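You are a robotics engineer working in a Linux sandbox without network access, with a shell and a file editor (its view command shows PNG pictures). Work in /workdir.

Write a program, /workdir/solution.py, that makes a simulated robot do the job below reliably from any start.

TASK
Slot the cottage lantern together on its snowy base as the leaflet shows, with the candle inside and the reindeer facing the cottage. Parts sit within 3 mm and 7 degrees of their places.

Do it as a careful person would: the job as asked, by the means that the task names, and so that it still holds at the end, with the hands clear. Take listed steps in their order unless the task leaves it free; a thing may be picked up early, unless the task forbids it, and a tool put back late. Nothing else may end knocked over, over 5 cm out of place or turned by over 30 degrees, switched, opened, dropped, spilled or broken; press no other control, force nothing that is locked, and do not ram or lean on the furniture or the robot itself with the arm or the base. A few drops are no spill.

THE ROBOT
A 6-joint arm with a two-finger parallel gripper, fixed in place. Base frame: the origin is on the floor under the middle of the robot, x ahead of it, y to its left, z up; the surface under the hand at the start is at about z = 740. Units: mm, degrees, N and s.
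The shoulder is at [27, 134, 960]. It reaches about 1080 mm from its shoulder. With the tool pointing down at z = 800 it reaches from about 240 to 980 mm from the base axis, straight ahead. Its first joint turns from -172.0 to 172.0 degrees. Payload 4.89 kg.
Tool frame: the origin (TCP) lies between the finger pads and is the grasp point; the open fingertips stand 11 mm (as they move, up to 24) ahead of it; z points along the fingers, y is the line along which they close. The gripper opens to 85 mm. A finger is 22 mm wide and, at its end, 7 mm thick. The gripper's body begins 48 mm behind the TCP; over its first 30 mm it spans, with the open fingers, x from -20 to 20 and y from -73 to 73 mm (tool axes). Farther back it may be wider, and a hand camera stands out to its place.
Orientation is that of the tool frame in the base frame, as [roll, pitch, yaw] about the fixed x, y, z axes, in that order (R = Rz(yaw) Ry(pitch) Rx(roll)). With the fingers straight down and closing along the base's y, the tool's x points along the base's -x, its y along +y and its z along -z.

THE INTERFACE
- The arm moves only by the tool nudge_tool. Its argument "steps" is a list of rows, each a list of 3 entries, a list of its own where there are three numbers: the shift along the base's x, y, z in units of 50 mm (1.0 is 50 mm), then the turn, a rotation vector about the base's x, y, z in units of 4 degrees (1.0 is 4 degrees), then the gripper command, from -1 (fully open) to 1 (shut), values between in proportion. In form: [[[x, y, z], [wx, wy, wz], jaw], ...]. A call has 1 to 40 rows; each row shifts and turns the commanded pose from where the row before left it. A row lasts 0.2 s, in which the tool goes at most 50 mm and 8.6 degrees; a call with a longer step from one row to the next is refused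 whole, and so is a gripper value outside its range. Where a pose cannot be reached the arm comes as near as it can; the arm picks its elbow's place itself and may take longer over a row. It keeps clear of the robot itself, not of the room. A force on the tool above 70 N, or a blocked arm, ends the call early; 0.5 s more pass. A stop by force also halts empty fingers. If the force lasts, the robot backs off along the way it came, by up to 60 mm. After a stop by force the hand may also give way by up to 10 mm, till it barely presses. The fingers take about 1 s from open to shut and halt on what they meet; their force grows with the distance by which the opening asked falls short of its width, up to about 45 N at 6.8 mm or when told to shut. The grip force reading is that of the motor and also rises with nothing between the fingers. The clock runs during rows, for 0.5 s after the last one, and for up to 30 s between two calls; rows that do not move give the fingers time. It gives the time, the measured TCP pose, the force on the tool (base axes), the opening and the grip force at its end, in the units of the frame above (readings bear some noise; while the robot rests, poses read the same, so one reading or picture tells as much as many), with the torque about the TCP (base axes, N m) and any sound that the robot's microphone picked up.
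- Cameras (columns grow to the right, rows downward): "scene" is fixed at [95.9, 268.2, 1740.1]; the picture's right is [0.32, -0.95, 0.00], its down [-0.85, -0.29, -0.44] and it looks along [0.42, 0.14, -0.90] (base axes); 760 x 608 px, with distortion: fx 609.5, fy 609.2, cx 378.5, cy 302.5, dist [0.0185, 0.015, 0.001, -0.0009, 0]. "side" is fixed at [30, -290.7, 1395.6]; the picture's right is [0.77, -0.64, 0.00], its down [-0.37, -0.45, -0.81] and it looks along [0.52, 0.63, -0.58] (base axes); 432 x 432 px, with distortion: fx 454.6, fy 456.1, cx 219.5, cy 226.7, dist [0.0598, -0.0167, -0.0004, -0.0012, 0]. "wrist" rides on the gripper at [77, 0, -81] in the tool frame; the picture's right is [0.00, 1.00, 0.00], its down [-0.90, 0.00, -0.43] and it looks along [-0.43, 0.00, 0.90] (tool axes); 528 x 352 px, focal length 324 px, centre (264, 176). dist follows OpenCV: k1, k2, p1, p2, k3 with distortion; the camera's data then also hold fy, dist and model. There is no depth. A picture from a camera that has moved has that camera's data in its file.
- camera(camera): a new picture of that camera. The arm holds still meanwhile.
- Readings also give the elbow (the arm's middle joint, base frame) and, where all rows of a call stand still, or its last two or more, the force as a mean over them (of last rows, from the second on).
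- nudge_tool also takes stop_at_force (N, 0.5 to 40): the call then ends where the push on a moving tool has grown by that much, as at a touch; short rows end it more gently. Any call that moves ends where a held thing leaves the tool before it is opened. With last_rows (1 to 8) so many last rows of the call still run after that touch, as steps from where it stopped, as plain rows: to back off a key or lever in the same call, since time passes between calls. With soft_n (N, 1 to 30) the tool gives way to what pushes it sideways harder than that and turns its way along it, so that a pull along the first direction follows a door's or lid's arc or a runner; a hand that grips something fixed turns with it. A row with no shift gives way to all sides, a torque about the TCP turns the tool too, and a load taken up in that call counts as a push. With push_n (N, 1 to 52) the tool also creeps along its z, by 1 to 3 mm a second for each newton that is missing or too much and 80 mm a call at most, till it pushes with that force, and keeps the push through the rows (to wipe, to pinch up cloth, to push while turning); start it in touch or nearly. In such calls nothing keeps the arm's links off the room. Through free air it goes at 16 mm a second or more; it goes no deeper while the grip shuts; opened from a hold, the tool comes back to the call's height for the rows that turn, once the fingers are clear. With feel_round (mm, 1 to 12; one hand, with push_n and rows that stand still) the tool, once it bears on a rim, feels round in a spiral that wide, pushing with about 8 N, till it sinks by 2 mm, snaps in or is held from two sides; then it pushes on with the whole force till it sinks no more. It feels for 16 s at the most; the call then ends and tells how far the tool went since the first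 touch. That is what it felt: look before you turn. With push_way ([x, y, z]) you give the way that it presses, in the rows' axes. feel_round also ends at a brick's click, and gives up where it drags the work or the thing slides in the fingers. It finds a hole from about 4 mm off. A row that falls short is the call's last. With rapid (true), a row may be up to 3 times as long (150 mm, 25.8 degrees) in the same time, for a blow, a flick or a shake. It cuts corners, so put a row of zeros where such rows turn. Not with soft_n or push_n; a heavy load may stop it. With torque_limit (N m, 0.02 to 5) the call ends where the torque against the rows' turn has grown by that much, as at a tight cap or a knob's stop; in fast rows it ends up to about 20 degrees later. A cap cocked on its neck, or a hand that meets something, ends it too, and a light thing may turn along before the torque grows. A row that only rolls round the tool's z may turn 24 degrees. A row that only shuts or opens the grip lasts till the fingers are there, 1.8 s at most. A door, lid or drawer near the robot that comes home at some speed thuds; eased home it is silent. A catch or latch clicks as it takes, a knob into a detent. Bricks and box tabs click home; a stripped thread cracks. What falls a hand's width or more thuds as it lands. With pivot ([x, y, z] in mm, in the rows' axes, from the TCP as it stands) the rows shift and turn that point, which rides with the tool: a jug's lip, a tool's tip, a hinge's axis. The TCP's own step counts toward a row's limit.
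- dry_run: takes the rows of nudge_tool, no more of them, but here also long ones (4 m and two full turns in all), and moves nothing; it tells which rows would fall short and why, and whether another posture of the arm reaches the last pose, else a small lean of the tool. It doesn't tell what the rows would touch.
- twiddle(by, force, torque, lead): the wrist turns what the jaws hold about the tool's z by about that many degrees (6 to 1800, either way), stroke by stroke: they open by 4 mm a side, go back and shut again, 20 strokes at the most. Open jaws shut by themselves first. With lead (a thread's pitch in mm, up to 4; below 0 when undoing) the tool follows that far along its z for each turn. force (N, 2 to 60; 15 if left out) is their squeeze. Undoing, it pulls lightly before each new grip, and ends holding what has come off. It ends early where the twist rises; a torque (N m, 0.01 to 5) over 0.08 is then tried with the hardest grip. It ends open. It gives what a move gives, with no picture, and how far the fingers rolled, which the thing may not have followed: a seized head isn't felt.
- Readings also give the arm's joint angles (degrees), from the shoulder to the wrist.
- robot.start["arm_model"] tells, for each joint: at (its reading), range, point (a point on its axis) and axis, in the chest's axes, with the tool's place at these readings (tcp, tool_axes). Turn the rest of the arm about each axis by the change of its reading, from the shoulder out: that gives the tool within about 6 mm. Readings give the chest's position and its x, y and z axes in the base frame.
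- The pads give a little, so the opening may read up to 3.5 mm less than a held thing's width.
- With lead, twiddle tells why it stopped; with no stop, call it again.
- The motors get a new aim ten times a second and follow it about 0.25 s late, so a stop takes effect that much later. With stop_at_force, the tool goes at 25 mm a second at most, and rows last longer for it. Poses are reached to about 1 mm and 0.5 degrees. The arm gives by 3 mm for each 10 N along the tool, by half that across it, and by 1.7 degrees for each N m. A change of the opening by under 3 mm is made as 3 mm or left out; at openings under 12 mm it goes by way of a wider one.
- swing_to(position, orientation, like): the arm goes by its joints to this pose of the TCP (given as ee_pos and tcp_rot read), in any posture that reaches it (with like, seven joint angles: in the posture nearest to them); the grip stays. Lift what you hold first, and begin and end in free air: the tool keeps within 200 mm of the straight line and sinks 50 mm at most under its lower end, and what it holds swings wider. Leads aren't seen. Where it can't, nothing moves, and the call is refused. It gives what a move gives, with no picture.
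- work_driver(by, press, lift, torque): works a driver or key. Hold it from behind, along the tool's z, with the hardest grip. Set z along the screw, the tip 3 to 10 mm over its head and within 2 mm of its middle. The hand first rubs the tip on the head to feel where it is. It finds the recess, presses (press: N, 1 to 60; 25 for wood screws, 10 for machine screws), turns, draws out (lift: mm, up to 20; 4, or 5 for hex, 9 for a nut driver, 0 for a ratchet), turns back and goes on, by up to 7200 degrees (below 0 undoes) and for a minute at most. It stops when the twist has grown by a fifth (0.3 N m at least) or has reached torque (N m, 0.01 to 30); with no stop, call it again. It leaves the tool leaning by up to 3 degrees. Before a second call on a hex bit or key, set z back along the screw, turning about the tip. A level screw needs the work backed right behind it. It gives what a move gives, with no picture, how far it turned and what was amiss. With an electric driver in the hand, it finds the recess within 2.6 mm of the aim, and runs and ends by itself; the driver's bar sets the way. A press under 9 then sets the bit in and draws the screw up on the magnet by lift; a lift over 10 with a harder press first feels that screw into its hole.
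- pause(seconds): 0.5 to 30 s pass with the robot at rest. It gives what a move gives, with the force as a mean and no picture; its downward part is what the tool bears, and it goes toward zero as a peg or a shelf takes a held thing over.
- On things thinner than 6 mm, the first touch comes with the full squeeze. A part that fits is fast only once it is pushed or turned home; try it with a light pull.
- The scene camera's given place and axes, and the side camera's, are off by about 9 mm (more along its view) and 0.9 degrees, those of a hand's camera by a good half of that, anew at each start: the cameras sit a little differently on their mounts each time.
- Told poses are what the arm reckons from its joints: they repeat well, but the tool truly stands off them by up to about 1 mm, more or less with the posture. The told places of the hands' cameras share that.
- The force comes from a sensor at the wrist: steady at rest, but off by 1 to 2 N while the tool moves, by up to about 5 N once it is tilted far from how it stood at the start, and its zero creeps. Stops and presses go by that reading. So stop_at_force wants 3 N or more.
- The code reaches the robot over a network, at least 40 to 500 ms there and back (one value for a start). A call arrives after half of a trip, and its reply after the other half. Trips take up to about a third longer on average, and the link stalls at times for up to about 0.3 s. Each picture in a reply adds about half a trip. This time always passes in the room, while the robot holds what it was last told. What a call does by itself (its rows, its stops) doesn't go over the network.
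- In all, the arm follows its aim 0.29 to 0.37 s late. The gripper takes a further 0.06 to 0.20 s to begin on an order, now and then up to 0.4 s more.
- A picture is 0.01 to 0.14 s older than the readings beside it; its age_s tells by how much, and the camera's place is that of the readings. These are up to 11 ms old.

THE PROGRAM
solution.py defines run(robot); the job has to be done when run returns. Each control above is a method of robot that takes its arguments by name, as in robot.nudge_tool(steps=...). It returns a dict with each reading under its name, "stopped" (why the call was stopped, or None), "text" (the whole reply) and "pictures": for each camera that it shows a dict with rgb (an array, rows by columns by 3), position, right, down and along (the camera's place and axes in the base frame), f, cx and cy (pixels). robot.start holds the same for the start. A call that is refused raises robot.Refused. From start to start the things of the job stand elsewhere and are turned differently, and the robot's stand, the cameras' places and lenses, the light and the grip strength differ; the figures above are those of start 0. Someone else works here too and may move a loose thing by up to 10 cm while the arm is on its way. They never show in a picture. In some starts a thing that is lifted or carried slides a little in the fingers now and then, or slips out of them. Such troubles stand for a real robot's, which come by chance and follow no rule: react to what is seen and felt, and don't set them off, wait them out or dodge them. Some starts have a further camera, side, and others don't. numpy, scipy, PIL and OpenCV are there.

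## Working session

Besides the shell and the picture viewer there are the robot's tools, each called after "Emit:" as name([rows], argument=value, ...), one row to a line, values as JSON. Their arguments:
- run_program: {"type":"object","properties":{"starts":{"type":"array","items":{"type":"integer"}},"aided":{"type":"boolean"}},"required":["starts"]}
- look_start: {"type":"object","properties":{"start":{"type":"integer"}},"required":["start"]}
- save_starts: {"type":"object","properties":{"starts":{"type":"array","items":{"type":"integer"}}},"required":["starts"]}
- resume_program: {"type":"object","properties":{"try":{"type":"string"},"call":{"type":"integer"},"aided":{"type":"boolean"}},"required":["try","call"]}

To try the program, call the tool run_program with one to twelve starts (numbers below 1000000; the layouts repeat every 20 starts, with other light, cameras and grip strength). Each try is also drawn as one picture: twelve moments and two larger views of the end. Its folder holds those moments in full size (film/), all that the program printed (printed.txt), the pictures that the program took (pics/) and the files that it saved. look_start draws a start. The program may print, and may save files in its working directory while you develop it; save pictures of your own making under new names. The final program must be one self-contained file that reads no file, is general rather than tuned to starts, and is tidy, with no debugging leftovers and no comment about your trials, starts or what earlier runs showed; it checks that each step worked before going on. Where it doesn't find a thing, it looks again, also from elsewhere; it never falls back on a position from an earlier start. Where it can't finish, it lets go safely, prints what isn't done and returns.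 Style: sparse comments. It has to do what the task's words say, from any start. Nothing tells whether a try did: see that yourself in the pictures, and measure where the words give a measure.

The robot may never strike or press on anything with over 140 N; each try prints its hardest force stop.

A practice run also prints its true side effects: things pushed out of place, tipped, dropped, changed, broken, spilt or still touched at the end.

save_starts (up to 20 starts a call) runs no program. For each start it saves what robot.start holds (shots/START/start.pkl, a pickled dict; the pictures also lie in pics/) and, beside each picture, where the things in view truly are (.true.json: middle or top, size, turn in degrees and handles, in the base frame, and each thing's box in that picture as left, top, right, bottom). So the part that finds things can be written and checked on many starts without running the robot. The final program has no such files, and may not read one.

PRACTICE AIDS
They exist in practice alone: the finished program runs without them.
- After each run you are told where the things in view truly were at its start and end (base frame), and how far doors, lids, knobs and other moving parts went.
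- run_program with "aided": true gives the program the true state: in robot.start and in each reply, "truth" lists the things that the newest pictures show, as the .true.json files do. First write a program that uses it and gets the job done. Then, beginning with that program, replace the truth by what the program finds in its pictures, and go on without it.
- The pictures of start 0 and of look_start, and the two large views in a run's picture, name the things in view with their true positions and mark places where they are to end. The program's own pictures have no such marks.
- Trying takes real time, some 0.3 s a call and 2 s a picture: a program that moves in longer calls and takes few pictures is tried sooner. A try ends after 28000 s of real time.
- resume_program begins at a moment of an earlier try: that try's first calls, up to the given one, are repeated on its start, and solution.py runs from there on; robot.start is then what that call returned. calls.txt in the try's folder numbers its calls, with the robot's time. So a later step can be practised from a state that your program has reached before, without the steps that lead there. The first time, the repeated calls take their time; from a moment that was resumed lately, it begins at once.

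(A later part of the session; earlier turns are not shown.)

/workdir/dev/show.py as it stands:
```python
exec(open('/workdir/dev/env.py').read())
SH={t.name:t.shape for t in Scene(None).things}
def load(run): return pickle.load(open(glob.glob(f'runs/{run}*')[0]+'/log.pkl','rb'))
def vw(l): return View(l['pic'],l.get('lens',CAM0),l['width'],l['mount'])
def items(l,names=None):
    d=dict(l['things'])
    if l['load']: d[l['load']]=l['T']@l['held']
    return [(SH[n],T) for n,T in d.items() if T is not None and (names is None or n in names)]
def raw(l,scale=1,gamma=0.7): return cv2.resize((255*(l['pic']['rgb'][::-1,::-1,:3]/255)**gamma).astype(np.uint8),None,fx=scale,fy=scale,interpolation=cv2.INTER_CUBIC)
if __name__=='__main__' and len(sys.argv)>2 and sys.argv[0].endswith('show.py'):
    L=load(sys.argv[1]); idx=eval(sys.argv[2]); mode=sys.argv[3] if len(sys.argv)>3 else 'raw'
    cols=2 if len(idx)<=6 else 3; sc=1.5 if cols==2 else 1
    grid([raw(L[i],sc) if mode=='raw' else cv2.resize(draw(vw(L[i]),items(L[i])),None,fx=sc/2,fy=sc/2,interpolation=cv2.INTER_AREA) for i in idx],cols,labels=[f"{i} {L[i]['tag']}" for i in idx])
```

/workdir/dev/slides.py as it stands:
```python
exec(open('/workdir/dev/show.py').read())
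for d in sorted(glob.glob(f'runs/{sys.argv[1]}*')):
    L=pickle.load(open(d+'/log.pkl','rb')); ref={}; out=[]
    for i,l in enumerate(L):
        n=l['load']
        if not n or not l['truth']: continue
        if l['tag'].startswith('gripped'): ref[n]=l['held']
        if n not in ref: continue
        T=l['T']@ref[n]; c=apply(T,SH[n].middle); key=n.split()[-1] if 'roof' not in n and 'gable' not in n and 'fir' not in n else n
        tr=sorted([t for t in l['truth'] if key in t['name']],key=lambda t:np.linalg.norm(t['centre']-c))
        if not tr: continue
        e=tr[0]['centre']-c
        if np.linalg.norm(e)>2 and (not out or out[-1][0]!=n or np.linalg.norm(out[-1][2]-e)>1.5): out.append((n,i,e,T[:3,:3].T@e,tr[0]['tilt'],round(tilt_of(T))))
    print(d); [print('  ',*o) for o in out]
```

Emit:
run_program(starts=[1,2,3,4,6,7,8,9,10,11,12,13], aided=true)

```text
start 1: the program ran to its end; ended at 646 s after 308 calls; force stops 0; side effects: none; picture: runs/012_start1/film.png
truly, at the start (base frame, mm): snowy base middle [539.0, 193.0, 748.0], turned -152.0 degrees; battery candle middle [764.0, -147.0, 758.0], turned -89.0 degrees; door gable middle [682.0, 435.0, 796.0], turned -90.0 degrees; window gable middle [682.0, 565.0, 796.0], turned -90.0 degrees; side wall middle [630.0, 565.0, 772.0], turned -90.0 degrees; side wall middle [630.0, 435.0, 772.0], turned -90.0 degrees; dormer roof middle [548.0, 566.0, 766.0], turned -90.0 degrees; chimney roof middle [445.0, 425.0, 766.0], turned 118.0 degrees; tabbed fir half middle [670.0, 18.0, 787.0], turned -90.0 degrees; pointed fir half middle [670.0, -70.0, 789.0], turned -90.0 degrees; reindeer middle [670.0, -155.0, 783.0], turned -90.0 degrees; picket fence middle [600.0, -20.0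, 764.0], turned -90.0 degrees; picket fence middle [600.0, -120.0, 764.0], turned -90.0 degrees; garden board middle [600.0, -70.0, 747.0], turned -90.0 degrees; cottage lantern leaflet middle [884.0, 233.0, 873.0], turned -99.0 degrees
truly, at the end (base frame, mm): snowy base middle [540.0, 193.0, 748.0], turned -152.0 degrees; battery candle middle [577.0, 191.0, 770.0], turned 19.0 degrees; door gable middle [562.0, 220.0, 797.0], turned 28.0 degrees; window gable middle [591.0, 163.0, 797.0], turned -152.0 degrees; side wall middle [543.0, 174.0, 786.0], turned -62.0 degrees; side wall middle [610.0, 209.0, 786.0], turned -62.0 degrees; dormer roof middle [611.0, 209.0, 832.0], turned -152.0 degrees; chimney roof middle [539.0, 171.0, 837.0], turned -152.0 degrees; tabbed fir half middle [494.0, 137.0, 788.0], turned -152.0 degrees; pointed fir half middle [494.0, 136.0, 802.0], turned -62.0 degrees; reindeer middle [470.0, 199.0, 784.0], turned -152.0 degrees; picket fence middle [600.0, -20.0, 764.0], turned -90.0 degrees; picket fence middle [511.0, 241.0, 765.0], turned 28.0 degrees; wall board middle [601.0, 500.0, 747.0], turned -90.0 degrees; cottage lantern leaflet middle [884.0, 233.0, 873.0], turned -99.0 degrees; garden board middle [600.0, -70.0, 747.0], turned -90.0 degrees
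drop left fence ([600.0, -20.0, 764.0], 0)
placed 11

start 2: the program ran to its end; ended at 351 s after 192 calls; force stops 0; side effects: cottage dormer roof is still touched; picture: runs/012_start2/film.png
truly, at the start (base frame, mm): snowy base middle [570.0, 295.0, 748.0], turned -9.0 degrees; battery candle middle [711.0, -37.0, 758.0], turned -100.0 degrees; door gable middle [634.0, 585.0, 796.0], turned -79.0 degrees; window gable middle [610.0, 713.0, 796.0], turned -79.0 degrees; side wall middle [559.0, 703.0, 772.0], turned -79.0 degrees; side wall middle [582.0, 576.0, 772.0], turned -79.0 degrees; dormer roof middle [442.0, 703.0, 766.0], turned 83.0 degrees; chimney roof middle [413.0, 547.0, 766.0], turned -4.0 degrees; tabbed fir half middle [630.0, 96.0, 787.0], turned -94.0 degrees; pointed fir half middle [624.0, 8.0, 789.0], turned -94.0 degrees; reindeer middle [618.0, -77.0, 783.0], turned -94.0 degrees; picket fence middle [558.0, 63.0, 764.0], turned -94.0 degrees; picket fence middle [551.0, -37.0, 764.0], turned -94.0 degrees; garden board middle [554.0, 13.0, 747.0], turned -94.0 degrees
truly, at the end (base frame, mm): snowy base middle [570.0, 295.0, 748.0], turned -9.0 degrees; battery candle middle [541.0, 317.0, 770.0], turned 162.0 degrees; door gable middle [536.0, 286.0, 797.0], turned -10.0 degrees; window gable middle [546.0, 349.0, 797.0], turned -9.0 degrees; side wall middle [578.0, 312.0, 785.0], turned 81.0 degrees; side wall middle [504.0, 324.0, 785.0], turned 81.0 degrees; dormer roof middle [474.0, 329.0, 874.0], turned -9.0 degrees; chimney roof middle [412.0, 547.0, 766.0], turned -3.0 degrees; tabbed fir half middle [630.0, 96.0, 787.0], turned -94.0 degrees; pointed fir half middle [624.0, 8.0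, 789.0], turned -94.0 degrees; reindeer middle [618.0, -77.0, 783.0], turned -94.0 degrees; picket fence middle [558.0, 63.0, 764.0], turned -94.0 degrees; picket fence middle [551.0, -37.0, 764.0], turned -94.0 degrees; wall board middle [540.0, 634.0, 747.0], turned -79.0 degrees; garden board middle [554.0, 13.0, 747.0], turned -94.0 degrees; cottage lantern leaflet middle [864.0, 320.0, 873.0], turned -83.0 degrees
trouble dormer roof did not go in
placed 5

start 3: the program ran to its end; ended at 566 s after 295 calls; force stops 0; side effects: none; picture: runs/012_start3/film.png
truly, at the start (base frame, mm): snowy base middle [661.0, 195.0, 748.0], turned -60.0 degrees; battery candle middle [511.0, -101.0, 766.0], turned 15.0 degrees; door gable middle [732.0, 435.0, 796.0], turned -90.0 degrees; window gable middle [732.0, 565.0, 796.0], turned -90.0 degrees; side wall middle [680.0, 565.0, 772.0], turned -90.0 degrees; side wall middle [680.0, 435.0, 772.0], turned -90.0 degrees; dormer roof middle [603.0, 600.0, 766.0], turned -145.0 degrees; chimney roof middle [501.0, 431.0, 766.0], turned 31.0 degrees; tabbed fir half middle [755.0, 2.0, 787.0], turned -89.0 degrees; pointed fir half middle [756.0, -86.0, 789.0], turned -89.0 degrees; reindeer middle [758.0, -171.0, 783.0], turned -89.0 degrees; picket fence middle [686.0, -37.0, 764.0], turned -89.0 degrees; picket fence middle [687.0, -137.0, 764.0], turned -89.0 degrees; garden board middle [686.0, -87.0, 747.0], turned -89.0 degrees
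truly, at the end (base frame, mm): snowy base middle [661.0, 195.0, 748.0], turned -60.0 degrees; battery candle middle [660.0, 231.0, 770.0], turned -45.0 degrees; door gable middle [633.0, 215.0, 797.0], turned -60.0 degrees; window gable middle [688.0, 248.0, 797.0], turned -59.0 degrees; side wall middle [680.0, 199.0, 785.0], turned 31.0 degrees; side wall middle [641.0, 264.0, 785.0], turned 31.0 degrees; dormer roof middle [641.0, 265.0, 832.0], turned -60.0 degrees; chimney roof middle [682.0, 195.0, 837.0], turned -60.0 degrees; tabbed fir half middle [719.0, 151.0, 788.0], turned -60.0 degrees; pointed fir half middle [719.0, 151.0, 802.0], turned 30.0 degrees; reindeer middle [658.0, 125.0, 784.0], turned -60.0 degrees; picket fence middle [577.0, 227.0, 765.0], turned 120.0 degrees; picket fence middle [614.0, 163.0, 765.0], turned 120.0 degrees; garden board middle [686.0, -87.0, 747.0], turned -89.0 degrees; wall board middle [650.0, 500.0, 747.0], turned -90.0 degrees; cottage lantern leaflet middle [964.0, 195.0, 873.0], turned -86.0 degrees
placed 12

start 4: the program ran to its end; ended at 478 s after 214 calls; force stops 0; side effects: cottage chimney roof is still touched; picture: runs/012_start4/film.png
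truly, at the start (base frame, mm): snowy base middle [435.0, 373.0, 748.0], turned -30.0 degrees; battery candle middle [363.0, 55.0, 766.0], turned 172.0 degrees; door gable middle [574.0, 641.0, 796.0], turned -82.0 degrees; window gable middle [556.0, 770.0, 796.0], turned -82.0 degrees; side wall middle [504.0, 763.0, 772.0], turned -82.0 degrees; side wall middle [522.0, 634.0, 772.0], turned -82.0 degrees; dormer roof middle [396.0, 730.0, 766.0], turned -91.0 degrees; chimney roof middle [395.0, 591.0, 772.0], turned -150.0 degrees; tabbed fir half middle [595.0, 181.0, 787.0], turned -91.0 degrees; pointed fir half middle [594.0, 93.0, 789.0], turned -91.0 degrees; reindeer middle [592.0, 8.0, 783.0], turned -91.0 degrees; picket fence middle [525.0, 145.0, 764.0], turned -91.0 degrees; picket fence middle [523.0, 45.0, 764.0], turned -91.0 degrees; garden board middle [524.0, 95.0, 747.0], turned -91.0 degrees; cottage lantern leaflet middle [765.0, 341.0, 873.0], turned -91.0 degrees
truly, at the end (base frame, mm): snowy base middle [435.0, 373.0, 748.0], turned -30.0 degrees; battery candle middle [416.0, 404.0, 770.0], turned 142.0 degrees; door gable middle [399.0, 376.0, 797.0], turned -30.0 degrees; window gable middle [432.0, 431.0, 797.0], turned -30.0 degrees; side wall middle [449.0, 385.0, 785.0], turned 60.0 degrees; side wall middle [383.0, 423.0, 786.0], turned 60.0 degrees; dormer roof middle [382.0, 423.0, 832.0], turned -31.0 degrees; chimney roof middle [476.0, 368.0, 876.0], turned -30.0 degrees; tabbed fir half middle [595.0, 181.0, 787.0], turned -91.0 degrees; pointed fir half middle [594.0, 93.0, 789.0], turned -91.0 degrees; reindeer middle [592.0, 8.0, 783.0], turned -91.0 degrees; picket fence middle [525.0, 145.0, 764.0], turned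 -91.0 degrees; picket fence middle [523.0, 45.0, 764.0], turned -91.0 degrees; cottage lantern leaflet middle [765.0, 341.0, 873.0], turned -91.0 degrees; garden board middle [524.0, 95.0, 747.0], turned -91.0 degrees; wall board middle [484.0, 695.0, 747.0], turned -82.0 degrees
trouble chimney roof did not go in
placed 6

start 6: the program crashed; ended at 191 s after 107 calls; force stops 0; side effects: none; picture: runs/012_start6/film.png
truly, at the start (base frame, mm): snowy base middle [629.0, 248.0, 748.0], turned 179.0 degrees; battery candle middle [549.0, -98.0, 781.0], turned -178.0 degrees; door gable middle [728.0, 539.0, 796.0], turned -86.0 degrees; window gable middle [720.0, 669.0, 796.0], turned -86.0 degrees; side wall middle [668.0, 665.0, 772.0], turned -86.0 degrees; side wall middle [676.0, 536.0, 772.0], turned -86.0 degrees; dormer roof middle [545.0, 694.0, 766.0], turned -69.0 degrees; chimney roof middle [551.0, 512.0, 772.0], turned 112.0 degrees; tabbed fir half middle [709.0, 93.0, 787.0], turned -84.0 degrees; pointed fir half middle [717.0, 5.0, 789.0], turned -84.0 degrees; reindeer middle [726.0, -80.0, 783.0], turned -84.0 degrees; picket fence middle [643.0, 48.0, 764.0], turned -84.0 degrees; picket fence middle [653.0, -52.0, 764.0], turned -84.0 degrees; garden board middle [648.0, -2.0, 747.0], turned -84.0 degrees
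truly, at the end (base frame, mm): snowy base middle [629.0, 248.0, 748.0], turned 179.0 degrees; battery candle middle [661.0, 230.0, 770.0], turned 61.0 degrees; door gable middle [661.0, 262.0, 797.0], turned -1.0 degrees; window gable middle [660.0, 198.0, 797.0], turned -1.0 degrees; side wall middle [668.0, 665.0, 772.0], turned -86.0 degrees; side wall middle [676.0, 536.0, 772.0], turned -86.0 degrees; dormer roof middle [546.0, 694.0, 766.0], turned -69.0 degrees; chimney roof middle [551.0, 512.0, 772.0], turned 112.0 degrees; tabbed fir half middle [709.0, 93.0, 787.0], turned -84.0 degrees; pointed fir half middle [717.0, 5.0, 789.0], turned -84.0 degrees; reindeer middle [726.0, -80.0, 783.0], turned -84.0 degrees; picket fence middle [643.0, 48.0, 764.0], turned -84.0 degrees; picket fence middle [653.0, -52.0, 764.0], turned -84.0 degrees; garden board middle [648.0, -2.0, 747.0], turned -84.0 degrees; cottage lantern leaflet middle [964.0, 339.0, 873.0], turned -88.0 degrees
placed 3
Traceback (most recent call last):
  File "solution.py", line 1008, in run
    job.build()
    ~~~~~~~~~^^
  File "solution.py", line 1090, in build
    from_truth(self.scene, LOG[-1]['truth'] if len(LOG[-1]['truth'])==15 and not gone else truth)
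    ~~~~~~~~~~^^^^^^^^^^^^^^^^^^^^^^^^^^^^^^^^^^^^^^^^^^^^^^^^^^^^^^^^^^^^^^^^^^^^^^^^^^^^^^^^^^^
  File "solution.py", line 1048, in from_truth
    for b in scene.boards: b.T=flat(by[b.name][0],z+15)
                                    ~~^^^^^^^^
KeyError: 'wall board'

start 7: the program crashed; ended at 129 s after 67 calls; force stops 0; side effects: none; picture: runs/012_start7/film.png
truly, at the start (base frame, mm): snowy base middle [625.0, 182.0, 748.0], turned 156.0 degrees; battery candle middle [860.0, -172.0, 758.0], turned 92.0 degrees; door gable middle [782.0, 492.0, 796.0], turned -82.0 degrees; window gable middle [764.0, 620.0, 796.0], turned -82.0 degrees; side wall middle [712.0, 613.0, 772.0], turned -82.0 degrees; side wall middle [730.0, 484.0, 772.0], turned -82.0 degrees; dormer roof middle [603.0, 583.0, 766.0], turned -126.0 degrees; chimney roof middle [649.0, 472.0, 772.0], turned -82.0 degrees; tabbed fir half middle [760.0, -3.0, 787.0], turned -88.0 degrees; pointed fir half middle [762.0, -91.0, 789.0], turned -88.0 degrees; reindeer middle [764.0, -176.0, 783.0], turned -88.0 degrees; picket fence middle [691.0, -43.0, 764.0], turned -88.0 degrees; picket fence middle [693.0, -143.0, 764.0], turned -88.0 degrees; garden board middle [692.0, -93.0, 747.0], turned -88.0 degrees
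truly, at the end (base frame, mm): snowy base middle [625.0, 182.0, 748.0], turned 156.0 degrees; battery candle middle [647.0, 152.0, 762.0], turned -136.0 degrees; door gable middle [660.0, 182.0, 798.0], turned 156.0 degrees; window gable middle [764.0, 620.0, 796.0], turned -82.0 degrees; side wall middle [712.0, 613.0, 772.0], turned -82.0 degrees; side wall middle [730.0, 484.0, 772.0], turned -82.0 degrees; dormer roof middle [603.0, 583.0, 766.0], turned -126.0 degrees; chimney roof middle [649.0, 472.0, 772.0], turned -82.0 degrees; tabbed fir half middle [760.0, -3.0, 787.0], turned -88.0 degrees; pointed fir half middle [762.0, -91.0, 789.0], turned -88.0 degrees; reindeer middle [764.0, -176.0, 783.0], turned -88.0 degrees; picket fence middle [691.0, -43.0, 764.0], turned -88.0 degrees; picket fence middle [693.0, -143.0, 764.0], turned -88.0 degrees; garden board middle [692.0, -93.0, 747.0], turned -88.0 degrees; cottage lantern leaflet middle [1006.0, 246.0, 873.0], turned -90.0 degrees
placed 2
Traceback (most recent call last):
  File "solution.py", line 1008, in run
    job.build()
    ~~~~~~~~~^^
  File "solution.py", line 1090, in build
    from_truth(self.scene, LOG[-1]['truth'] if len(LOG[-1]['truth'])==15 and not gone else truth)
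    ~~~~~~~~~~^^^^^^^^^^^^^^^^^^^^^^^^^^^^^^^^^^^^^^^^^^^^^^^^^^^^^^^^^^^^^^^^^^^^^^^^^^^^^^^^^^^
  File "solution.py", line 1048, in from_truth
    for b in scene.boards: b.T=flat(by[b.name][0],z+15)
                                    ~~^^^^^^^^
KeyError: 'wall board'

start 8: the program ran to its end; ended at 421 s after 177 calls; force stops 0; side effects: none; picture: runs/012_start8/film.png
truly, at the start (base frame, mm): snowy base middle [698.0, 165.0, 748.0], turned 107.0 degrees; battery candle middle [735.0, -166.0, 781.0], turned -9.0 degrees; door gable middle [764.0, 388.0, 796.0], turned -92.0 degrees; window gable middle [768.0, 517.0, 796.0], turned -92.0 degrees; side wall middle [716.0, 519.0, 772.0], turned -92.0 degrees; side wall middle [712.0, 389.0, 772.0], turned -92.0 degrees; dormer roof middle [612.0, 530.0, 766.0], turned -103.0 degrees; chimney roof middle [630.0, 391.0, 772.0], turned -92.0 degrees; tabbed fir half middle [788.0, -46.0, 787.0], turned -100.0 degrees; pointed fir half middle [773.0, -133.0, 789.0], turned -100.0 degrees; reindeer middle [759.0, -217.0, 783.0], turned -100.0 degrees; picket fence middle [713.0, -72.0, 764.0], turned -100.0 degrees; picket fence middle [696.0, -171.0, 764.0], turned -100.0 degrees; garden board middle [704.0, -121.0, 747.0], turned -100.0 degrees
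truly, at the end (base frame, mm): snowy base middle [698.0, 165.0, 748.0], turned 107.0 degrees; battery candle middle [690.0, 129.0, 770.0], turned 97.0 degrees; door gable middle [708.0, 320.0, 776.0], turned -82.0 degrees; window gable middle [659.0, 120.0, 797.0], turned 106.0 degrees; side wall middle [716.0, 519.0, 772.0], turned -92.0 degrees; side wall middle [710.0, 390.0, 773.0], turned -92.0 degrees; dormer roof middle [612.0, 530.0, 766.0], turned -103.0 degrees; chimney roof middle [630.0, 391.0, 772.0], turned -92.0 degrees; tabbed fir half middle [651.0, 221.0, 788.0], turned 107.0 degrees; pointed fir half middle [651.0, 221.0, 802.0], turned 17.0 degrees; reindeer middle [717.0, 232.0, 784.0], turned 107.0 degrees; picket fence middle [771.0, 113.0, 765.0], turned -74.0 degrees; picket fence middle [750.0, 185.0, 765.0], turned -73.0 degrees; cottage lantern leaflet middle [1018.0, 244.0, 873.0], turned -73.0 degrees; wall board middle [684.0, 455.0, 747.0], turned -92.0 degrees; garden board middle [704.0, -121.0, 747.0], turned -100.0 degrees
drop door gable ([708.0, 320.0, 776.0], 90)
placed 7

start 9: the program ran to its end; ended at 564 s after 309 calls; force stops 0; side effects: none; picture: runs/012_start9/film.png
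truly, at the start (base frame, mm): snowy base middle [463.0, 347.0, 748.0], turned -81.0 degrees; battery candle middle [507.0, 19.0, 781.0], turned -85.0 degrees; door gable middle [636.0, 594.0, 796.0], turned -88.0 degrees; window gable middle [633.0, 724.0, 796.0], turned -88.0 degrees; side wall middle [581.0, 723.0, 772.0], turned -88.0 degrees; side wall middle [584.0, 593.0, 772.0], turned -88.0 degrees; dormer roof middle [462.0, 752.0, 766.0], turned -139.0 degrees; chimney roof middle [400.0, 585.0, 765.0], turned -5.0 degrees; tabbed fir half middle [648.0, 140.0, 787.0], turned -95.0 degrees; pointed fir half middle [641.0, 52.0, 789.0], turned -95.0 degrees; reindeer middle [635.0, -33.0, 783.0], turned -95.0 degrees; picket fence middle [576.0, 107.0, 764.0], turned -95.0 degrees; picket fence middle [568.0, 8.0, 764.0], turned -95.0 degrees; wall board middle [552.0, 657.0, 747.0], turned -88.0 degrees; garden board middle [572.0, 57.0, 747.0], turned -95.0 degrees; cottage lantern leaflet middle [876.0, 398.0, 873.0], turned -108.0 degrees
truly, at the end (base frame, mm): snowy base middle [464.0, 347.0, 748.0], turned -81.0 degrees; battery candle middle [494.0, 89.0, 781.0], turned -84.0 degrees; door gable middle [445.0, 376.0, 797.0], turned -81.0 degrees; window gable middle [508.0, 386.0, 797.0], turned -81.0 degrees; side wall middle [483.0, 344.0, 786.0], turned 9.0 degrees; side wall middle [470.0, 419.0, 785.0], turned 9.0 degrees; dormer roof middle [470.0, 419.0, 832.0], turned -81.0 degrees; chimney roof middle [483.0, 339.0, 837.0], turned -81.0 degrees; tabbed fir half middle [502.0, 285.0, 788.0], turned -81.0 degrees; pointed fir half middle [503.0, 285.0, 802.0], turned 10.0 degrees; reindeer middle [436.0, 282.0, 784.0], turned -80.0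 degrees; picket fence middle [397.0, 407.0, 765.0], turned 99.0 degrees; picket fence middle [409.0, 334.0, 765.0], turned -81.0 degrees; garden board middle [572.0, 57.0, 747.0], turned -95.0 degrees; wall board middle [553.0, 657.0, 747.0], turned -88.0 degrees
trouble candle missed
placed 11

start 10: the program ran to its end; ended at 662 s after 329 calls; force stops 0; side effects: none; picture: runs/012_start10/film.png
truly, at the start (base frame, mm): snowy base middle [539.0, 266.0, 748.0], turned 45.0 degrees; battery candle middle [647.0, -125.0, 781.0], turned 154.0 degrees; door gable middle [632.0, 485.0, 796.0], turned -90.0 degrees; window gable middle [632.0, 615.0, 796.0], turned -90.0 degrees; side wall middle [580.0, 615.0, 772.0], turned -90.0 degrees; side wall middle [580.0, 485.0, 772.0], turned -90.0 degrees; dormer roof middle [486.0, 650.0, 766.0], turned 18.0 degrees; chimney roof middle [395.0, 470.0, 757.0], turned -177.0 degrees; tabbed fir half middle [608.0, 64.0, 787.0], turned -90.0 degrees; pointed fir half middle [608.0, -24.0, 789.0], turned -90.0 degrees; reindeer middle [608.0, -109.0, 783.0], turned -90.0 degrees; picket fence middle [538.0, 26.0, 764.0], turned -90.0 degrees; picket fence middle [538.0, -74.0, 764.0], turned -90.0 degrees; garden board middle [538.0, -24.0, 747.0], turned -90.0 degrees
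truly, at the end (base frame, mm): snowy base middle [539.0, 266.0, 748.0], turned 45.0 degrees; battery candle middle [503.0, 256.0, 770.0], turned -160.0 degrees; door gable middle [526.0, 233.0, 797.0], turned 45.0 degrees; window gable middle [481.0, 278.0, 797.0], turned 45.0 degrees; side wall middle [530.0, 282.0, 785.0], turned 135.0 degrees; side wall middle [477.0, 229.0, 785.0], turned 135.0 degrees; dormer roof middle [476.0, 228.0, 832.0], turned 45.0 degrees; chimney roof middle [534.0, 285.0, 837.0], turned 45.0 degrees; tabbed fir half middle [566.0, 333.0, 788.0], turned 45.0 degrees; pointed fir half middle [566.0, 333.0, 802.0], turned 135.0 degrees; reindeer middle [607.0, 280.0, 784.0], turned 45.0 degrees; picket fence middle [529.0, 176.0, 765.0], turned -135.0 degrees; picket fence middle [581.0, 229.0, 765.0], turned 45.0 degrees; cottage lantern leaflet middle [859.0, 267.0, 873.0], turned -106.0 degrees; garden board middle [535.0, -24.0, 747.0], turned -90.0 degrees; wall board middle [548.0, 550.0, 747.0], turned -90.0 degrees
placed 12

start 11: the program ran to its end; ended at 392 s after 211 calls; force stops 0; side effects: cottage tree top is still touched; picture: runs/012_start11/film.png
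truly, at the start (base frame, mm): snowy base middle [517.0, 319.0, 748.0], turned -22.0 degrees; battery candle middle [343.0, 16.0, 766.0], turned 3.0 degrees; door gable middle [585.0, 575.0, 796.0], turned -80.0 degrees; window gable middle [562.0, 703.0, 796.0], turned -80.0 degrees; side wall middle [511.0, 694.0, 772.0], turned -80.0 degrees; side wall middle [534.0, 566.0, 772.0], turned -80.0 degrees; dormer roof middle [390.0, 652.0, 766.0], turned -77.0 degrees; chimney roof middle [454.0, 550.0, 772.0], turned -80.0 degrees; tabbed fir half middle [589.0, 102.0, 787.0], turned -88.0 degrees; pointed fir half middle [592.0, 14.0, 789.0], turned -88.0 degrees; reindeer middle [595.0, -71.0, 783.0], turned -88.0 degrees; picket fence middle [520.0, 61.0, 764.0], turned -88.0 degrees; picket fence middle [524.0, -39.0, 764.0], turned -88.0 degrees; garden board middle [522.0, 11.0, 747.0], turned -88.0 degrees; cottage lantern leaflet middle [765.0, 359.0, 873.0], turned -91.0 degrees
truly, at the end (base frame, mm): snowy base middle [517.0, 319.0, 748.0], turned -22.0 degrees; battery candle middle [493.0, 348.0, 770.0], turned -19.0 degrees; door gable middle [482.0, 319.0, 797.0], turned -22.0 degrees; window gable middle [506.0, 378.0, 797.0], turned -22.0 degrees; side wall middle [529.0, 335.0, 785.0], turned 68.0 degrees; side wall middle [488.0, 441.0, 770.0], turned 10.0 degrees; dormer roof middle [388.0, 652.0, 766.0], turned -77.0 degrees; chimney roof middle [533.0, 332.0, 837.0], turned -22.0 degrees; tabbed fir half middle [590.0, 320.0, 789.0], turned -22.0 degrees; pointed fir half middle [590.0, 320.0, 883.0], turned 68.0 degrees; reindeer middle [595.0, -71.0, 783.0], turned -88.0 degrees; picket fence middle [520.0, 61.0, 764.0], turned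 -88.0 degrees; picket fence middle [524.0, -39.0, 764.0], turned -88.0 degrees; cottage lantern leaflet middle [765.0, 359.0, 873.0], turned -91.0 degrees; wall board middle [492.0, 625.0, 747.0], turned -80.0 degrees; garden board middle [522.0, 11.0, 747.0], turned -88.0 degrees
drop left wall ([488.0, 441.0, 770.0], 0)
drop dormer roof ([388.0, 652.0, 766.0], 0)
trouble pointed fir half did not go in
placed 6

start 12: the program crashed; ended at 533 s after 307 calls; force stops 0; side effects: none; picture: runs/012_start12/film.png
truly, at the start (base frame, mm): snowy base middle [497.0, 295.0, 748.0], turned 25.0 degrees; battery candle middle [441.0, -52.0, 781.0], turned -167.0 degrees; door gable middle [582.0, 535.0, 796.0], turned -90.0 degrees; window gable middle [582.0, 665.0, 796.0], turned -90.0 degrees; side wall middle [530.0, 665.0, 772.0], turned -90.0 degrees; side wall middle [530.0, 535.0, 772.0], turned -90.0 degrees; dormer roof middle [356.0, 672.0, 761.0], turned 51.0 degrees; chimney roof middle [405.0, 513.0, 772.0], turned -165.0 degrees; tabbed fir half middle [610.0, 89.0, 787.0], turned -102.0 degrees; pointed fir half middle [592.0, 3.0, 789.0], turned -102.0 degrees; reindeer middle [575.0, -80.0, 783.0], turned -102.0 degrees; picket fence middle [534.0, 66.0, 764.0], turned -102.0 degrees; picket fence middle [514.0, -32.0, 764.0], turned -102.0 degrees; garden board middle [524.0, 17.0, 747.0], turned -102.0 degrees; cottage lantern leaflet middle [804.0, 247.0, 873.0], turned -96.0 degrees
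truly, at the end (base frame, mm): snowy base middle [496.0, 294.0, 748.0], turned 25.0 degrees; battery candle middle [459.0, 296.0, 770.0], turned -144.0 degrees; door gable middle [473.0, 268.0, 797.0], turned 25.0 degrees; window gable middle [446.0, 326.0, 797.0], turned 25.0 degrees; side wall middle [494.0, 312.0, 786.0], turned 115.0 degrees; side wall middle [425.0, 281.0, 785.0], turned 115.0 degrees; dormer roof middle [424.0, 281.0, 832.0], turned 25.0 degrees; chimney roof middle [498.0, 315.0, 837.0], turned 25.0 degrees; tabbed fir half middle [545.0, 347.0, 788.0], turned 25.0 degrees; pointed fir half middle [545.0, 347.0, 802.0], turned 115.0 degrees; reindeer middle [565.0, 285.0, 784.0], turned 25.0 degrees; picket fence middle [456.0, 214.0, 765.0], turned -155.0 degrees; picket fence middle [514.0, -32.0, 764.0], turned -102.0 degrees; garden board middle [524.0, 17.0, 747.0], turned -102.0 degrees; cottage lantern leaflet middle [804.0, 247.0, 873.0], turned -96.0 degrees
placed 11
Traceback (most recent call last):
  File "solution.py", line 1008, in run
    job.build()
    ~~~~~~~~~^^
  File "solution.py", line 1090, in build
    from_truth(self.scene, LOG[-1]['truth'] if len(LOG[-1]['truth'])==15 and not gone else truth)
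    ~~~~~~~~~~^^^^^^^^^^^^^^^^^^^^^^^^^^^^^^^^^^^^^^^^^^^^^^^^^^^^^^^^^^^^^^^^^^^^^^^^^^^^^^^^^^^
  File "solution.py", line 1048, in from_truth
    for b in scene.boards: b.T=flat(by[b.name][0],z+15)
                                    ~~^^^^^^^^
KeyError: 'wall board'

start 13: the program crashed; ended at 512 s after 280 calls; force stops 0; side effects: none; picture: runs/012_start13/film.png
truly, at the start (base frame, mm): snowy base middle [576.0, 132.0, 748.0], turned -171.0 degrees; battery candle middle [743.0, -212.0, 766.0], turned -116.0 degrees; door gable middle [682.0, 385.0, 796.0], turned -90.0 degrees; window gable middle [682.0, 515.0, 796.0], turned -90.0 degrees; side wall middle [630.0, 515.0, 772.0], turned -90.0 degrees; side wall middle [630.0, 385.0, 772.0], turned -90.0 degrees; dormer roof middle [515.0, 549.0, 766.0], turned 154.0 degrees; chimney roof middle [537.0, 410.0, 772.0], turned 119.0 degrees; tabbed fir half middle [666.0, -24.0, 787.0], turned -91.0 degrees; pointed fir half middle [664.0, -112.0, 789.0], turned -91.0 degrees; reindeer middle [662.0, -197.0, 783.0], turned -91.0 degrees; picket fence middle [595.0, -61.0, 764.0], turned -91.0 degrees; picket fence middle [593.0, -161.0, 764.0], turned -91.0 degrees; garden board middle [594.0, -111.0, 747.0], turned -91.0 degrees
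truly, at the end (base frame, mm): snowy base middle [576.0, 132.0, 748.0], turned -171.0 degrees; battery candle middle [611.0, 119.0, 770.0], turned 102.0 degrees; door gable middle [605.0, 150.0, 797.0], turned 9.0 degrees; window gable middle [615.0, 87.0, 797.0], turned 9.0 degrees; side wall middle [573.0, 113.0, 786.0], turned -81.0 degrees; side wall middle [648.0, 124.0, 786.0], turned -81.0 degrees; dormer roof middle [648.0, 125.0, 832.0], turned -171.0 degrees; chimney roof middle [568.0, 112.0, 837.0], turned -171.0 degrees; tabbed fir half middle [514.0, 94.0, 789.0], turned 9.0 degrees; pointed fir half middle [664.0, -112.0, 789.0], turned -91.0 degrees; reindeer middle [662.0, -197.0, 783.0], turned -91.0 degrees; picket fence middle [595.0, -61.0, 764.0], turned -91.0 degrees; picket fence middle [593.0, -161.0, 764.0], turned -91.0 degrees; garden board middle [594.0, -111.0, 747.0], turned -91.0 degrees; cottage lantern leaflet middle [879.0, 208.0, 873.0], turned -74.0 degrees
placed 8
Traceback (most recent call last):
  File "solution.py", line 1008, in run
    job.build()
    ~~~~~~~~~^^
  File "solution.py", line 1090, in build
    from_truth(self.scene, LOG[-1]['truth'] if len(LOG[-1]['truth'])==15 and not gone else truth)
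    ~~~~~~~~~~^^^^^^^^^^^^^^^^^^^^^^^^^^^^^^^^^^^^^^^^^^^^^^^^^^^^^^^^^^^^^^^^^^^^^^^^^^^^^^^^^^^
  File "solution.py", line 1048, in from_truth
    for b in scene.boards: b.T=flat(by[b.name][0],z+15)
                                    ~~^^^^^^^^
KeyError: 'wall board'
```

```bash
cd /workdir; grep -h "DROP\|LANDED" runs/012_*/log.txt | cut -c1-330; python3 dev/slides.py 012 | cut -c1-150
```

```text
#86 584s gripped left fence DROP left fence after 2.9 s at [600.5 -20.2 823.6] from [599.8 -20.2 764.5] width 16.0 clock: 586.8
#87 591s dropped left fence #88 596s dropped left fence #89 602s dropped left fence LANDED {'name': 'picket fence', 'centre': [600.0, -20.0, 764.0], 'size': [47.0, 4.0, 40.0], 'yaw': -90.0, 'tilt': 0, 'foot_top_z': [744.0, 784.0]}
DROP left wall after 6.6 s at [476.  412.2 893.9] from [532.3 566.6 773. ] width 0.0 clock: 158.1
#30 163s dropped left wall #31 166s dropped left wall #32 171s dropped left wall LANDED {'name': 'side wall', 'centre': [488.0, 441.0, 770.0], 'size': [84.0, 4.0, 59.0], 'yaw': 10.0, 'tilt': 0, 'foot_top_z': [740.0, 799.0]}
#41 224s gripped dormer roof DROP dormer roof after 1.5 s at [387.9 652.7 800.2] from [387.6 653.2 766.1] width 0.0 clock: 225.8
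#42 231s dropped dormer roof #43 234s dropped dormer roof #44 239s dropped dormer roof LANDED {'name': 'dormer roof', 'centre': [388.0, 652.0, 766.0], 'size': [79.0, 96.0, 23.0], 'yaw': -77.0, 'tilt': 0, 'foot_top_z': [755.0, 778.0]}
DROP door gable after 6.5 s at [751.7 316.1 915.9] from [764.5 388.  796.6] width 0.0 clock: 118.5
#19 125s dropped door gable #20 130s dropped door gable #21 136s dropped door gable LANDED {'name': 'door gable', 'centre': [708.0, 320.0, 776.0], 'size': [100.0, 4.0, 105.0], 'yaw': -82.0, 'tilt': 90, 'foot_top_z': [740.0, 812.0]}
runs/012_start1
   candle 13 [ 0.5  1.3 -5.8] [-1.  -1.  -5.9] 1 0
   window gable 24 [-0.3  0.8 -3.8] [-0.1 -0.9 -3.8] 0 0
   left wall 30 [-0.5  0.2 -7.6] [-0.5 -0.4 -7.6] 1 0
   right wall 36 [ -0.3   0.2 -10.5] [ -0.4  -0.2 -10.5] 0 0
   chimney roof 59 [ 0.5  1.2 -6.2] [ 3.2 -0.8 -5.4] 40 40
   tabbed fir half 65 [ 0.1  0.9 -4.3] [-0.5 -0.8 -4.3] 0 0
   right fence 93 [-0.5  1.1 -2.1] [ 0.1  1.2 -2.1] 1 0
runs/012_start10
   chimney roof 65 [ 2.2 -0.5 -0.1] [-2.2  0.6 -0.1] 0 0
runs/012_start11
   pointed fir half 60 [ 0.2 -0.3 -7.3] [-0.1 -0.3 -7.3] 4 0
runs/012_start12
   dormer roof 46 [ 1.4  1.6 -0.3] [-1.3 -0.8 -1.5] 39 40
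   reindeer 77 [0.1 2.7 0.1] [-2.7 -0.4  0.1] 0 0
runs/012_start13
runs/012_start2
runs/012_start3
   dormer roof 42 [ 0.9 -0.2 -3.7] [ 1.9 -0.7 -3.3] 36 40
runs/012_start4
   dormer roof 43 [ 1.9 -0.7 -2.7] [ 0.3 -0.3 -3.3] 39 40
   chimney roof 69 [-0.5 -0.5 -2.9] [ 1.7 -0.7 -2.3] 40 40
runs/012_start6
runs/012_start7
   candle 12 [ 5.3 -0.1 -0.2] [ 0.2 -0.2 -5.3] 90 86
   candle 13 [-0.3 -0.7 -6. ] [ 0.7  0.4 -6. ] 176 0
runs/012_start8
   tabbed fir half 31 [ -1.1   0.3 -27.2] [  0.4   0.9 -27.2] 0 0
runs/012_start9
```

```bash
cd /workdir; for s in 1 2 3 4 6 7 8 9 10 11 12 13; do echo "== $s: $(grep -h '^mount\|mount \[' runs/012_start$s/log.txt | cut -c1-60)"; awk '/^[a-z]/ && !/^mount/ {if(n)printf "%s:%d ", name, n; name=$1" "$2; n=0} /  seat/{n++} END{printf "%s:%d\n", name,n}' runs/012_start$s/log.txt; done; grep -A45 "^dormer" runs/012_start2/log.txt | cut -c1-170
```

```text
== 1: mount [ 2.5 -3.1 -3.1  0.4  0.4  0.3] base [ 539.4  192.7  7
candle :1 door gable:1 window gable:1 left wall:1 right wall:1 dormer roof:3 chimney roof:1 tabbed fir:3 pointed fir:1 reindeer :3 right fence:1
== 2: mount [ 1.5  5.7 -4.1  0.4 -0.   0.1] base [569.6 294.5 755.
candle :1 door gable:1 window gable:1 left wall:1 right wall:1 dormer roof:6
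== 3: mount [ 3.5  0.  -7.2 -0.5  0.2  0. ] base [660.7 194.6 755.
candle :1 door gable:1 window gable:1 left wall:1 right wall:1 dormer roof:1 chimney roof:2 tabbed fir:1 pointed fir:1 reindeer :1 left fence:1 right fence:1
== 4: mount [ 0.8 -0.4 10.1  0.4  0.3 -0.4] base [434.5 372.8 756.
candle :1 door gable:1 window gable:1 left wall:1 right wall:2 dormer roof:1 chimney roof:6
== 6: mount [-1.2 -2.3 10.2 -0.1  0.4  0.4] base [629.7 249.  755.
candle :1 door gable:1 window gable:5 left wall:0
== 7: mount [  1.4  -3.4 -10.   -0.1  -0.5   0.5] base [625.  182.
candle :1 door gable:1 window gable:0
== 8: mount [-1.2 -2.  -0.4 -0.3 -0.4  0.1] base [698.  164.9 755.
candle :1 window gable:1 tabbed fir:1 pointed fir:1 reindeer :2 left fence:1 right fence:1
== 9: mount [ 4.  -0.8  3.7  0.2  0.3  0.1] base [463.4 347.2 756.
door gable:2 window gable:1 left wall:1 right wall:1 dormer roof:5 chimney roof:2 tabbed fir:1 pointed fir:1 reindeer :1 left fence:1 right fence:1
== 10: mount [-0.5 -3.4 13.1 -0.1 -0.3 -0.3] base [538.4 266.  755.
candle :1 door gable:1 window gable:1 left wall:1 right wall:1 dormer roof:4 chimney roof:1 tabbed fir:1 pointed fir:1 reindeer :1 left fence:2 right fence:1
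== 11: mount [-1.8 -1.5 -3.6 -0.6 -0.5 -0.1] base [516.2 320.  755.
candle :1 door gable:1 window gable:1 right wall:1 chimney roof:1 tabbed fir:1 pointed fir:7
== 12: mount [-7.  -5.4  4.2  0.2  0.1 -0.1] base [497.4 293.8 756.
candle :1 door gable:2 window gable:1 left wall:1 right wall:2 dormer roof:1 chimney roof:2 tabbed fir:1 pointed fir:1 reindeer :6 left fence:3 right fence:0
== 13: mount [-4.5  0.5 -9.4 -0.3 -0.3  0.8] base [ 575.9  131.7  7
candle :1 door gable:1 window gable:5 left wall:1 right wall:1 dormer roof:5 chimney roof:2 tabbed fir:1 pointed fir:0
dormer roof
#39 256s dormer roof   sight 0.93 303 [ 1.1 -1.1  0.2  0.1  0.9 -0.4]
#40 265s above dormer roof   near 0.92 589 [-0.   0.   0.3 -0.1 -1.  -0. ] tilts 19 20
  grip 24.0 force [-0.9 -0.4  0.3] err [-0.3  0.4  0.3 -0.1  0.   0.3]
#41 269s gripped dormer roof   lift True None 24.0 [-0.8 -0.2 -0.8]
#42 283s high dormer roof   load 0.94 252 [-0.2 -0.2 -0.1 -0.1 -0.1  0. ]
  base 0.86 136 [-0.2  0.1  0.   0.   0.   0. ]
  tab 0.78 255 [0.08, 32.02, 0.06]
  tab 0.73 260 [0.11, -32.22, 0.09]
#43 286s low dormer roof   load 0.93 252 [-0.  0.  0. -0. -0.  0.]
  miss 0.69 402 [0.18, -0.16, 0.24] [0.34, 0.28, 0.61] 0
#44 287s low dormer roof   load 0.92 252 [ 0.  0.  0.  0. -0.  0.]
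  miss 0.71 408 [0.07, -0.03, 0.03] [0.35, -0.03, 0.6] -0.478253925186121
  seat 0 [ 0.2 -0.3  6.4 -0.5 -0.1  0.1] F [ 1.1 -1.7  1. ] stopped in row 12: t
#45 295s high dormer roof   load 0.94 252 [-0.   0.  -0.   0.1  0.2  0. ]
  base 0.82 106 [-0.1 -0.2  0.1  0.   0.  -0.1]
  tab 0.78 236 [0.23, 32.09, 0.14]
  tab 0.79 237 [0.2, -32.15, 0.18]
#46 297s low dormer roof   load 0.92 252 [-0.  0.  0. -0. -0. -0.]
  miss 0.68 413 [0.23, -0.1, -0.16] [0.88, 0.16, 0.53] 0
  seat 0.3 [0.  0.1 6.6 0.1 0.2 0. ] F [ 0.4 -1.5  1. ] stopped in row 11: t
#47 305s high dormer roof   load 0.94 252 [ 0. -0. -0. -0.  0. -0.]
  base 0.8 105 [0.1 0.3 0.1 0.  0.  0.2]
  tab 0.79 228 [0.39, 32.06, 0.25]
  tab 0.8 242 [0.08, -31.93, 0.11]
#48 307s low dormer roof   load 0.92 252 [-0.  0.  0.  0. -0.  0.]
  miss 0.74 408 [-0.13, 0.01, 0.0] [0.26, 0.44, 0.41] 0
#49 308s low dormer roof   load 0.9 252 [ 0.  0. -0.  0. -0. -0.]
  miss 0.76 414 [0.04, 0.1, -0.03] [0.18, -0.88, 0.79] -0.7637831926041067
#50 310s low dormer roof   load 0.92 252 [ 0.  0.  0. -0. -0. -0.]
  miss 0.71 413 [0.15, 0.17, 0.02] [0.28, -0.02, 0.77] 0.7470713455174992
  seat -0.3 [ 0.3 -0.5  5.6  0.4  0.1 -0.1] F [ 1.3 -1.6 -0.7] stopped in row 13: t
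#51 319s high dormer roof   load 0.9 252 [ 0.  -0.  -0.   0.1  0.1 -0. ]
  base 0.76 115 [-0.2 -0.2  0.   0.   0.   0. ]
  tab 0.77 231 [0.42, 32.01, 0.24]
  tab 0.73 251 [0.16, -32.13, 0.2]
#52 321s low dormer roof   load 0.9 252 [-0.  0.  0. -0.  0. -0.]
  miss 0.71 407 [-0.12, 0.0, -0.29] [0.87, 0.16, 0.45] 0
  seat 0 [-0.2 -0.4  6.4  0.2  0.1 -0. ] F [0.3 0.  1.2] stopped in row 11: t
#53 329s high dormer roof   load 0.91 252 [ 0. -0. -0. -0.  0. -0.]
  base 0.79 109 [ 0.1  0.3  0.1  0.   0.  -0.1]
  tab 0.78 236 [0.44, 32.21, 0.26]
  tab 0.8 246 [0.11, -31.93, 0.19]
#54 331s low dormer roof   load 0.88 252 [-0.  0.  0.  0. -0.  0.]
  miss 0.7 407 [0.16, 0.19, -0.11] [0.33, -0.18, 0.23] 0
#55 332s low dormer roof   load 0.89 252 [ 0. -0. -0. -0.  0. -0.]
```

```bash
cd /workdir; p(){ awk -v n="$2" '$0==n{f=1;print "== '$1' " n;next} /^[a-z]/&&!/^mount/{f=0} f' runs/012_start$1/log.txt | grep -v "sight\|gripped\|  grip\|above" | sed 's/stopped in row.*//; s/  */ /g; s/-0\. /0 /g; s/0\. /0 /g' | cut -c1-140; }; p 6 "window gable"; p 13 "window gable"; p 12 reindeer; p 11 "pointed fir half"; p 1 "tabbed fir half"; p 12 "left fence"
```

```text
== 6 window gable
#25 150s high window gable load 0.9 146 [ 0.2 -0.2 0.9 -0.2 0 -0.4]
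 true slide [-0.3 -0.8 0.8]
 base 0.96 265 [ 0.2 0.3 -0.2 0 0 0 ]
#26 152s low window gable load 0.81 146 [ 0.1 -0.2 1. -0.2 0 -0.3]
 true slide [ 0.1 -0.8 0.5]
 base 0.86 160 [0 -0.1 0.1 0 0 0 ]
 seat (0, 0) [ 0.5 0.5 14.9 0.1 -0.2 0.3] -> [-0.2 0.2 9.9 0.1 -0.1 0.3] F [0.2 0 0.5] 
#27 156s blocked window gable seat (0, 0.8) [-0.9 0.8 15.7 -0.1 0.3 -0.2] -> [-1. 0.9 11. -0.1 0.3 -0.2] F [0.6 0.5 1. ] 
#28 162s blocked window gable seat (0, -0.8) [ 0.3 -0.7 14.9 0.1 -0.2 0.3] -> [-0.6 -0.6 9.3 0.1 -0.1 0.3] F [-0.2 0.6 0.7] 
#29 168s blocked window gable seat (1.5, 0) [ 2.2 -0.3 15.1 0.1 -0.2 0.3] -> [ 1.8 -0.5 10.7 0.1 -0.2 0.3] F [0.4 0.2 0.5] 
#30 173s blocked window gable seat (-1.5, 0) [-2. 0.3 15.6 0.1 -0.2 -0.2] -> [-1.2 -0.3 -0.2 -0.3 0.1 -0.1] F [ 0.3 -0.9 0.9] 
#31 190s window gable base 0.99 238 [-0.3 -0.1 0.1 0 0 0 ]
 check 0.84 553 [-0.3 -0.1 0.2 -0.8 -0.2 -0.2]

== 13 window gable
#24 159s high window gable load 0.85 268 [0 0 -0.1 -0.1 0 0 ]
 true slide [-0.2 -0.2 0.1]
 base 0.95 234 [ 0.1 0.3 0.2 0 0 0 ]
#25 163s low window gable load 0.86 269 [ 0.1 -0.2 -0.7 -0.2 0.1 -0.1]
 true slide [ 0.1 -0.4 0.3]
 base 0.89 150 [ 0.2 -0.1 0 0 0 0 ]
 seat (0, 0) [-0.1 0.4 15.2 -0.1 0 0 ] -> [ 0.2 0.3 9.7 -0.1 0 0 ] F [ 1. -0.8 -0.4] 
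#26 168s blocked window gable seat (0, 0.8) [ 0.7 1.3 14.8 -0.1 0 0 ] -> [ 0.7 1.2 11.3 -0.1 0 0 ] F [ 0.7 -0.3 0.5] 
#27 173s blocked window gable seat (0, -0.8) [ 0.7 -0.5 14.6 -0.1 0 0 ] -> [ 0.4 -0.4 9.7 -0.1 0 0 ] F [-0.3 -0.6 -0.7] 
#28 179s blocked window gable seat (1.5, 0) [ 1.9 0.5 14.7 -0.1 0 0 ] -> [ 2.3 0.5 11.3 -0.1 0 0 ] F [ 0.3 -0.3 0 ] 
#29 184s blocked window gable seat (-1.5, 0) [-1.3 0.6 15. -0.1 0 0 ] -> [-0.5 0.3 0.3 -0.2 0 0 ] F [ 0.9 -0.8 0.9] 
#30 201s window gable base 0.98 183 [ 0.2 -0.2 -0.1 0 0 0 ]
 check 0.8 492 [-0.4 0.4 0.3 0.3 0 -0.1]

== 12 reindeer
#78 443s high reindeer load 0.69 88 [ 0 -0.4 -1.2 0 -0.1 0 ]
 true slide [-1.2 -0.3 0.4]
 base 0.96 138 [0 -0.1 0 0 0 0 ]
#79 445s low reindeer load 0.6 89 [0 -0.4 -1.1 -0.1 0 0 ]
 true slide [-1. -0.3 0.7]
 base 0.92 103 [ 0.1 0 -0.2 0 0 0 ]
 seat (0, 0) [ 0.1 -0.4 15. -0.1 0.1 -0.2] -> [ 0.2 -0.1 11.4 -0.1 0.1 -0.2] F [ 0.3 -0.1 1.2] 
#80 449s blocked reindeer seat (0, 0.8) [-0.6 1. 14.8 -0.1 0.1 -0.2] -> [ 0.3 1.1 9.2 -0.1 -0.1 -0.2] F [-0.4 -0.3 0.3] 
#81 454s blocked reindeer seat (0, -0.8) [-0.6 -1. 15.2 0.1 0.4 0.3] -> [-0.2 -1. 11.3 0 0.3 0.3] F [-0.3 0 0.9] 
#82 460s blocked reindeer seat (1.5, 0) [ 0.8 -0.3 15.1 0 0.4 0.3] -> [ 1.2 -0.2 11. 0 0.4 0.3] F [ 0.5 -0.2 0.6] 
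#83 464s blocked reindeer seat (-1.5, 0) [-2.3 0 15. 0 0.4 0.3] -> [-2.5 -0.2 10.8 0 0.4 0.3] F [-0.8 0.2 0.4] 
#84 469s blocked reindeer seat (0, 1.6) [-0.7 1.3 15.2 0 0.4 0.3] -> [ 0.1 1.3 0.2 0 -0.1 0.2] F [0 0.2 1.1] 
#85 482s reindeer base 0.96 224 [-0.3 0.4 -0.2 0 0 -0.1]
 check 0.89 280 [-0.2 0.1 0 0 -0.3 0.2]

== 11 pointed fir half
#60 338s high pointed fir half load 0.87 171 [0 0.1 0.9 -0.2 0 0.1]
 true slide [ 0.2 -0.3 -7.3]
 base 1.0 116 [-0.1 -0.1 0 0 0 0 ]
#61 340s low pointed fir half load 0.83 157 [-0.1 0.2 -5. -0.1 0 -0.1]
 true slide [ 0.2 -0.4 0 ]
 base 0.98 117 [-0.3 -0.1 0.1 0 0 0 ]
 seat (0, 0) [-0.9 0.6 79.8 0.3 0.3 0 ] -> [-0.8 -0.2 42. 0.3 0.4 0 ] F [-0.4 -0.4 0.6] 
#62 345s blocked pointed fir half seat (0, 0.8) [-0.9 1.5 79.4 0.3 0.3 0 ] -> [-0.9 0.2 41.9 0.2 0.4 0 ] F [-0.1 -0.3 1.1] 
#63 353s blocked pointed fir half seat (0, -0.8) [-0.8 -0.6 80.1 0.3 0.3 0 ] -> [-0.9 -0.7 41.9 0.3 0.4 0 ] F [-0.4 0 0.8] 
#64 361s blocked pointed fir half seat (1.5, 0) [ 1.2 0.3 80.7 0.3 0.3 0 ] -> [ 1. 0.1 41.9 0.3 0.4 0 ] F [ 0 -0.5 0.9] 
#65 368s blocked pointed fir half seat (-1.5, 0) [-1.9 -0.1 80.6 0.3 0.3 0 ] -> [-2.6 0.3 31.9 0.3 0.5 0 ] F [-0.8 -1.1 -0.3] 
#66 377s blocked pointed fir half seat (0, 1.6) [-0.3 1.9 79.7 -0.2 0.3 0 ] -> [-0.2 1.7 76. -0.2 0.3 0 ] F [-0.2 -0.5 1.1] 
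#67 383s blocked pointed fir half seat (0, -1.6) [-0.9 -1.5 80 -0.2 0.3 0 ] -> [-1.1 -1.5 41.8 -0.2 0.3 0 ] F [-0.1 -0.6 1.2] 
#68 390s blocked pointed fir half TROUBLE did not go in
#69 392s trouble 
== 1 tabbed fir half
#65 429s high tabbed fir half load 0.95 151 [-0.2 -0.2 -4.1 0 0 -0.2]
 true slide [ 0.1 0.9 -4.3]
 base 0.99 150 [-0.5 0.2 -0.1 0 0 0 ]
#66 432s low tabbed fir half load 0.96 143 [ 0 -0.2 -0.9 0 0 -0.2]
 true slide [-0.3 1. 0 ]
 base 0.95 86 [ 0.2 0 -0.2 0 0 -0.1]
 seat (0, 0) [ 0.2 0.4 14.4 0 -0.1 -0.3] -> [ 0.1 0.3 11.4 0 -0.1 -0.3] F [-0.4 -0.3 0.4] 
#67 438s blocked tabbed fir half seat (0, 0.8) [ 0.1 0.3 14.6 0 -0.1 -0.3] -> [ 0.8 1. 11.5 0 -0.2 -0.3] F [-0.1 0.5 0.1] 
#68 443s blocked tabbed fir half seat (0, -0.8) [ 0.5 -0.3 14.4 0 -0.1 -0.3] -> [ 0.8 -0.5 0.5 0 -0.2 -0.3] F [-0.2 0 1.1] 
#69 459s tabbed fir half base 0.98 221 [-0.1 -0.2 0.2 0 0 0.1]
 check 0.73 300 [ 0.1 -0.4 0.4 0.1 0 -0.3]

== 12 left fence
#89 503s high left fence load 0.81 319 [ 0.4 -0.2 -0.4 0.3 0 -0.2]
 base 0.91 192 [-0.4 -0.1 0.2 0 0 0 ]
#90 505s low left fence load 0.8 319 [ 0 0 0 0 0 0.]
 base 0.7 27 [-0.7 1.3 0 0 0 0.9]
 seat (0, 0) [ 0.7 0.2 14.9 0.1 0.2 0 ] -> [ 0.4 -0.2 9.1 0 0.2 0 ] F [-0.9 0.7 1. ] 
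#91 510s blocked left fence seat (0, 0.8) [-0.4 0.9 15.1 -0.1 -0.3 0 ] -> [-0.2 1. 10.9 -0.1 -0.3 0 ] F [-0.2 -0.3 0.8] 
#92 515s blocked left fence seat (0, -0.8) [ 0.5 -1.4 14.6 0.1 0.2 0 ] -> [ 0.2 -0.9 -0.2 0.1 0.1 0 ] F [ 0.4 -0.4 0.9] 
#93 533s left fence base 0.94 200 [ 0.1 -0.1 -0.1 0 0 0.1]
 check 0.94 268 [ 0.3 0.1 0 0.9 -0.1 0.3]
```

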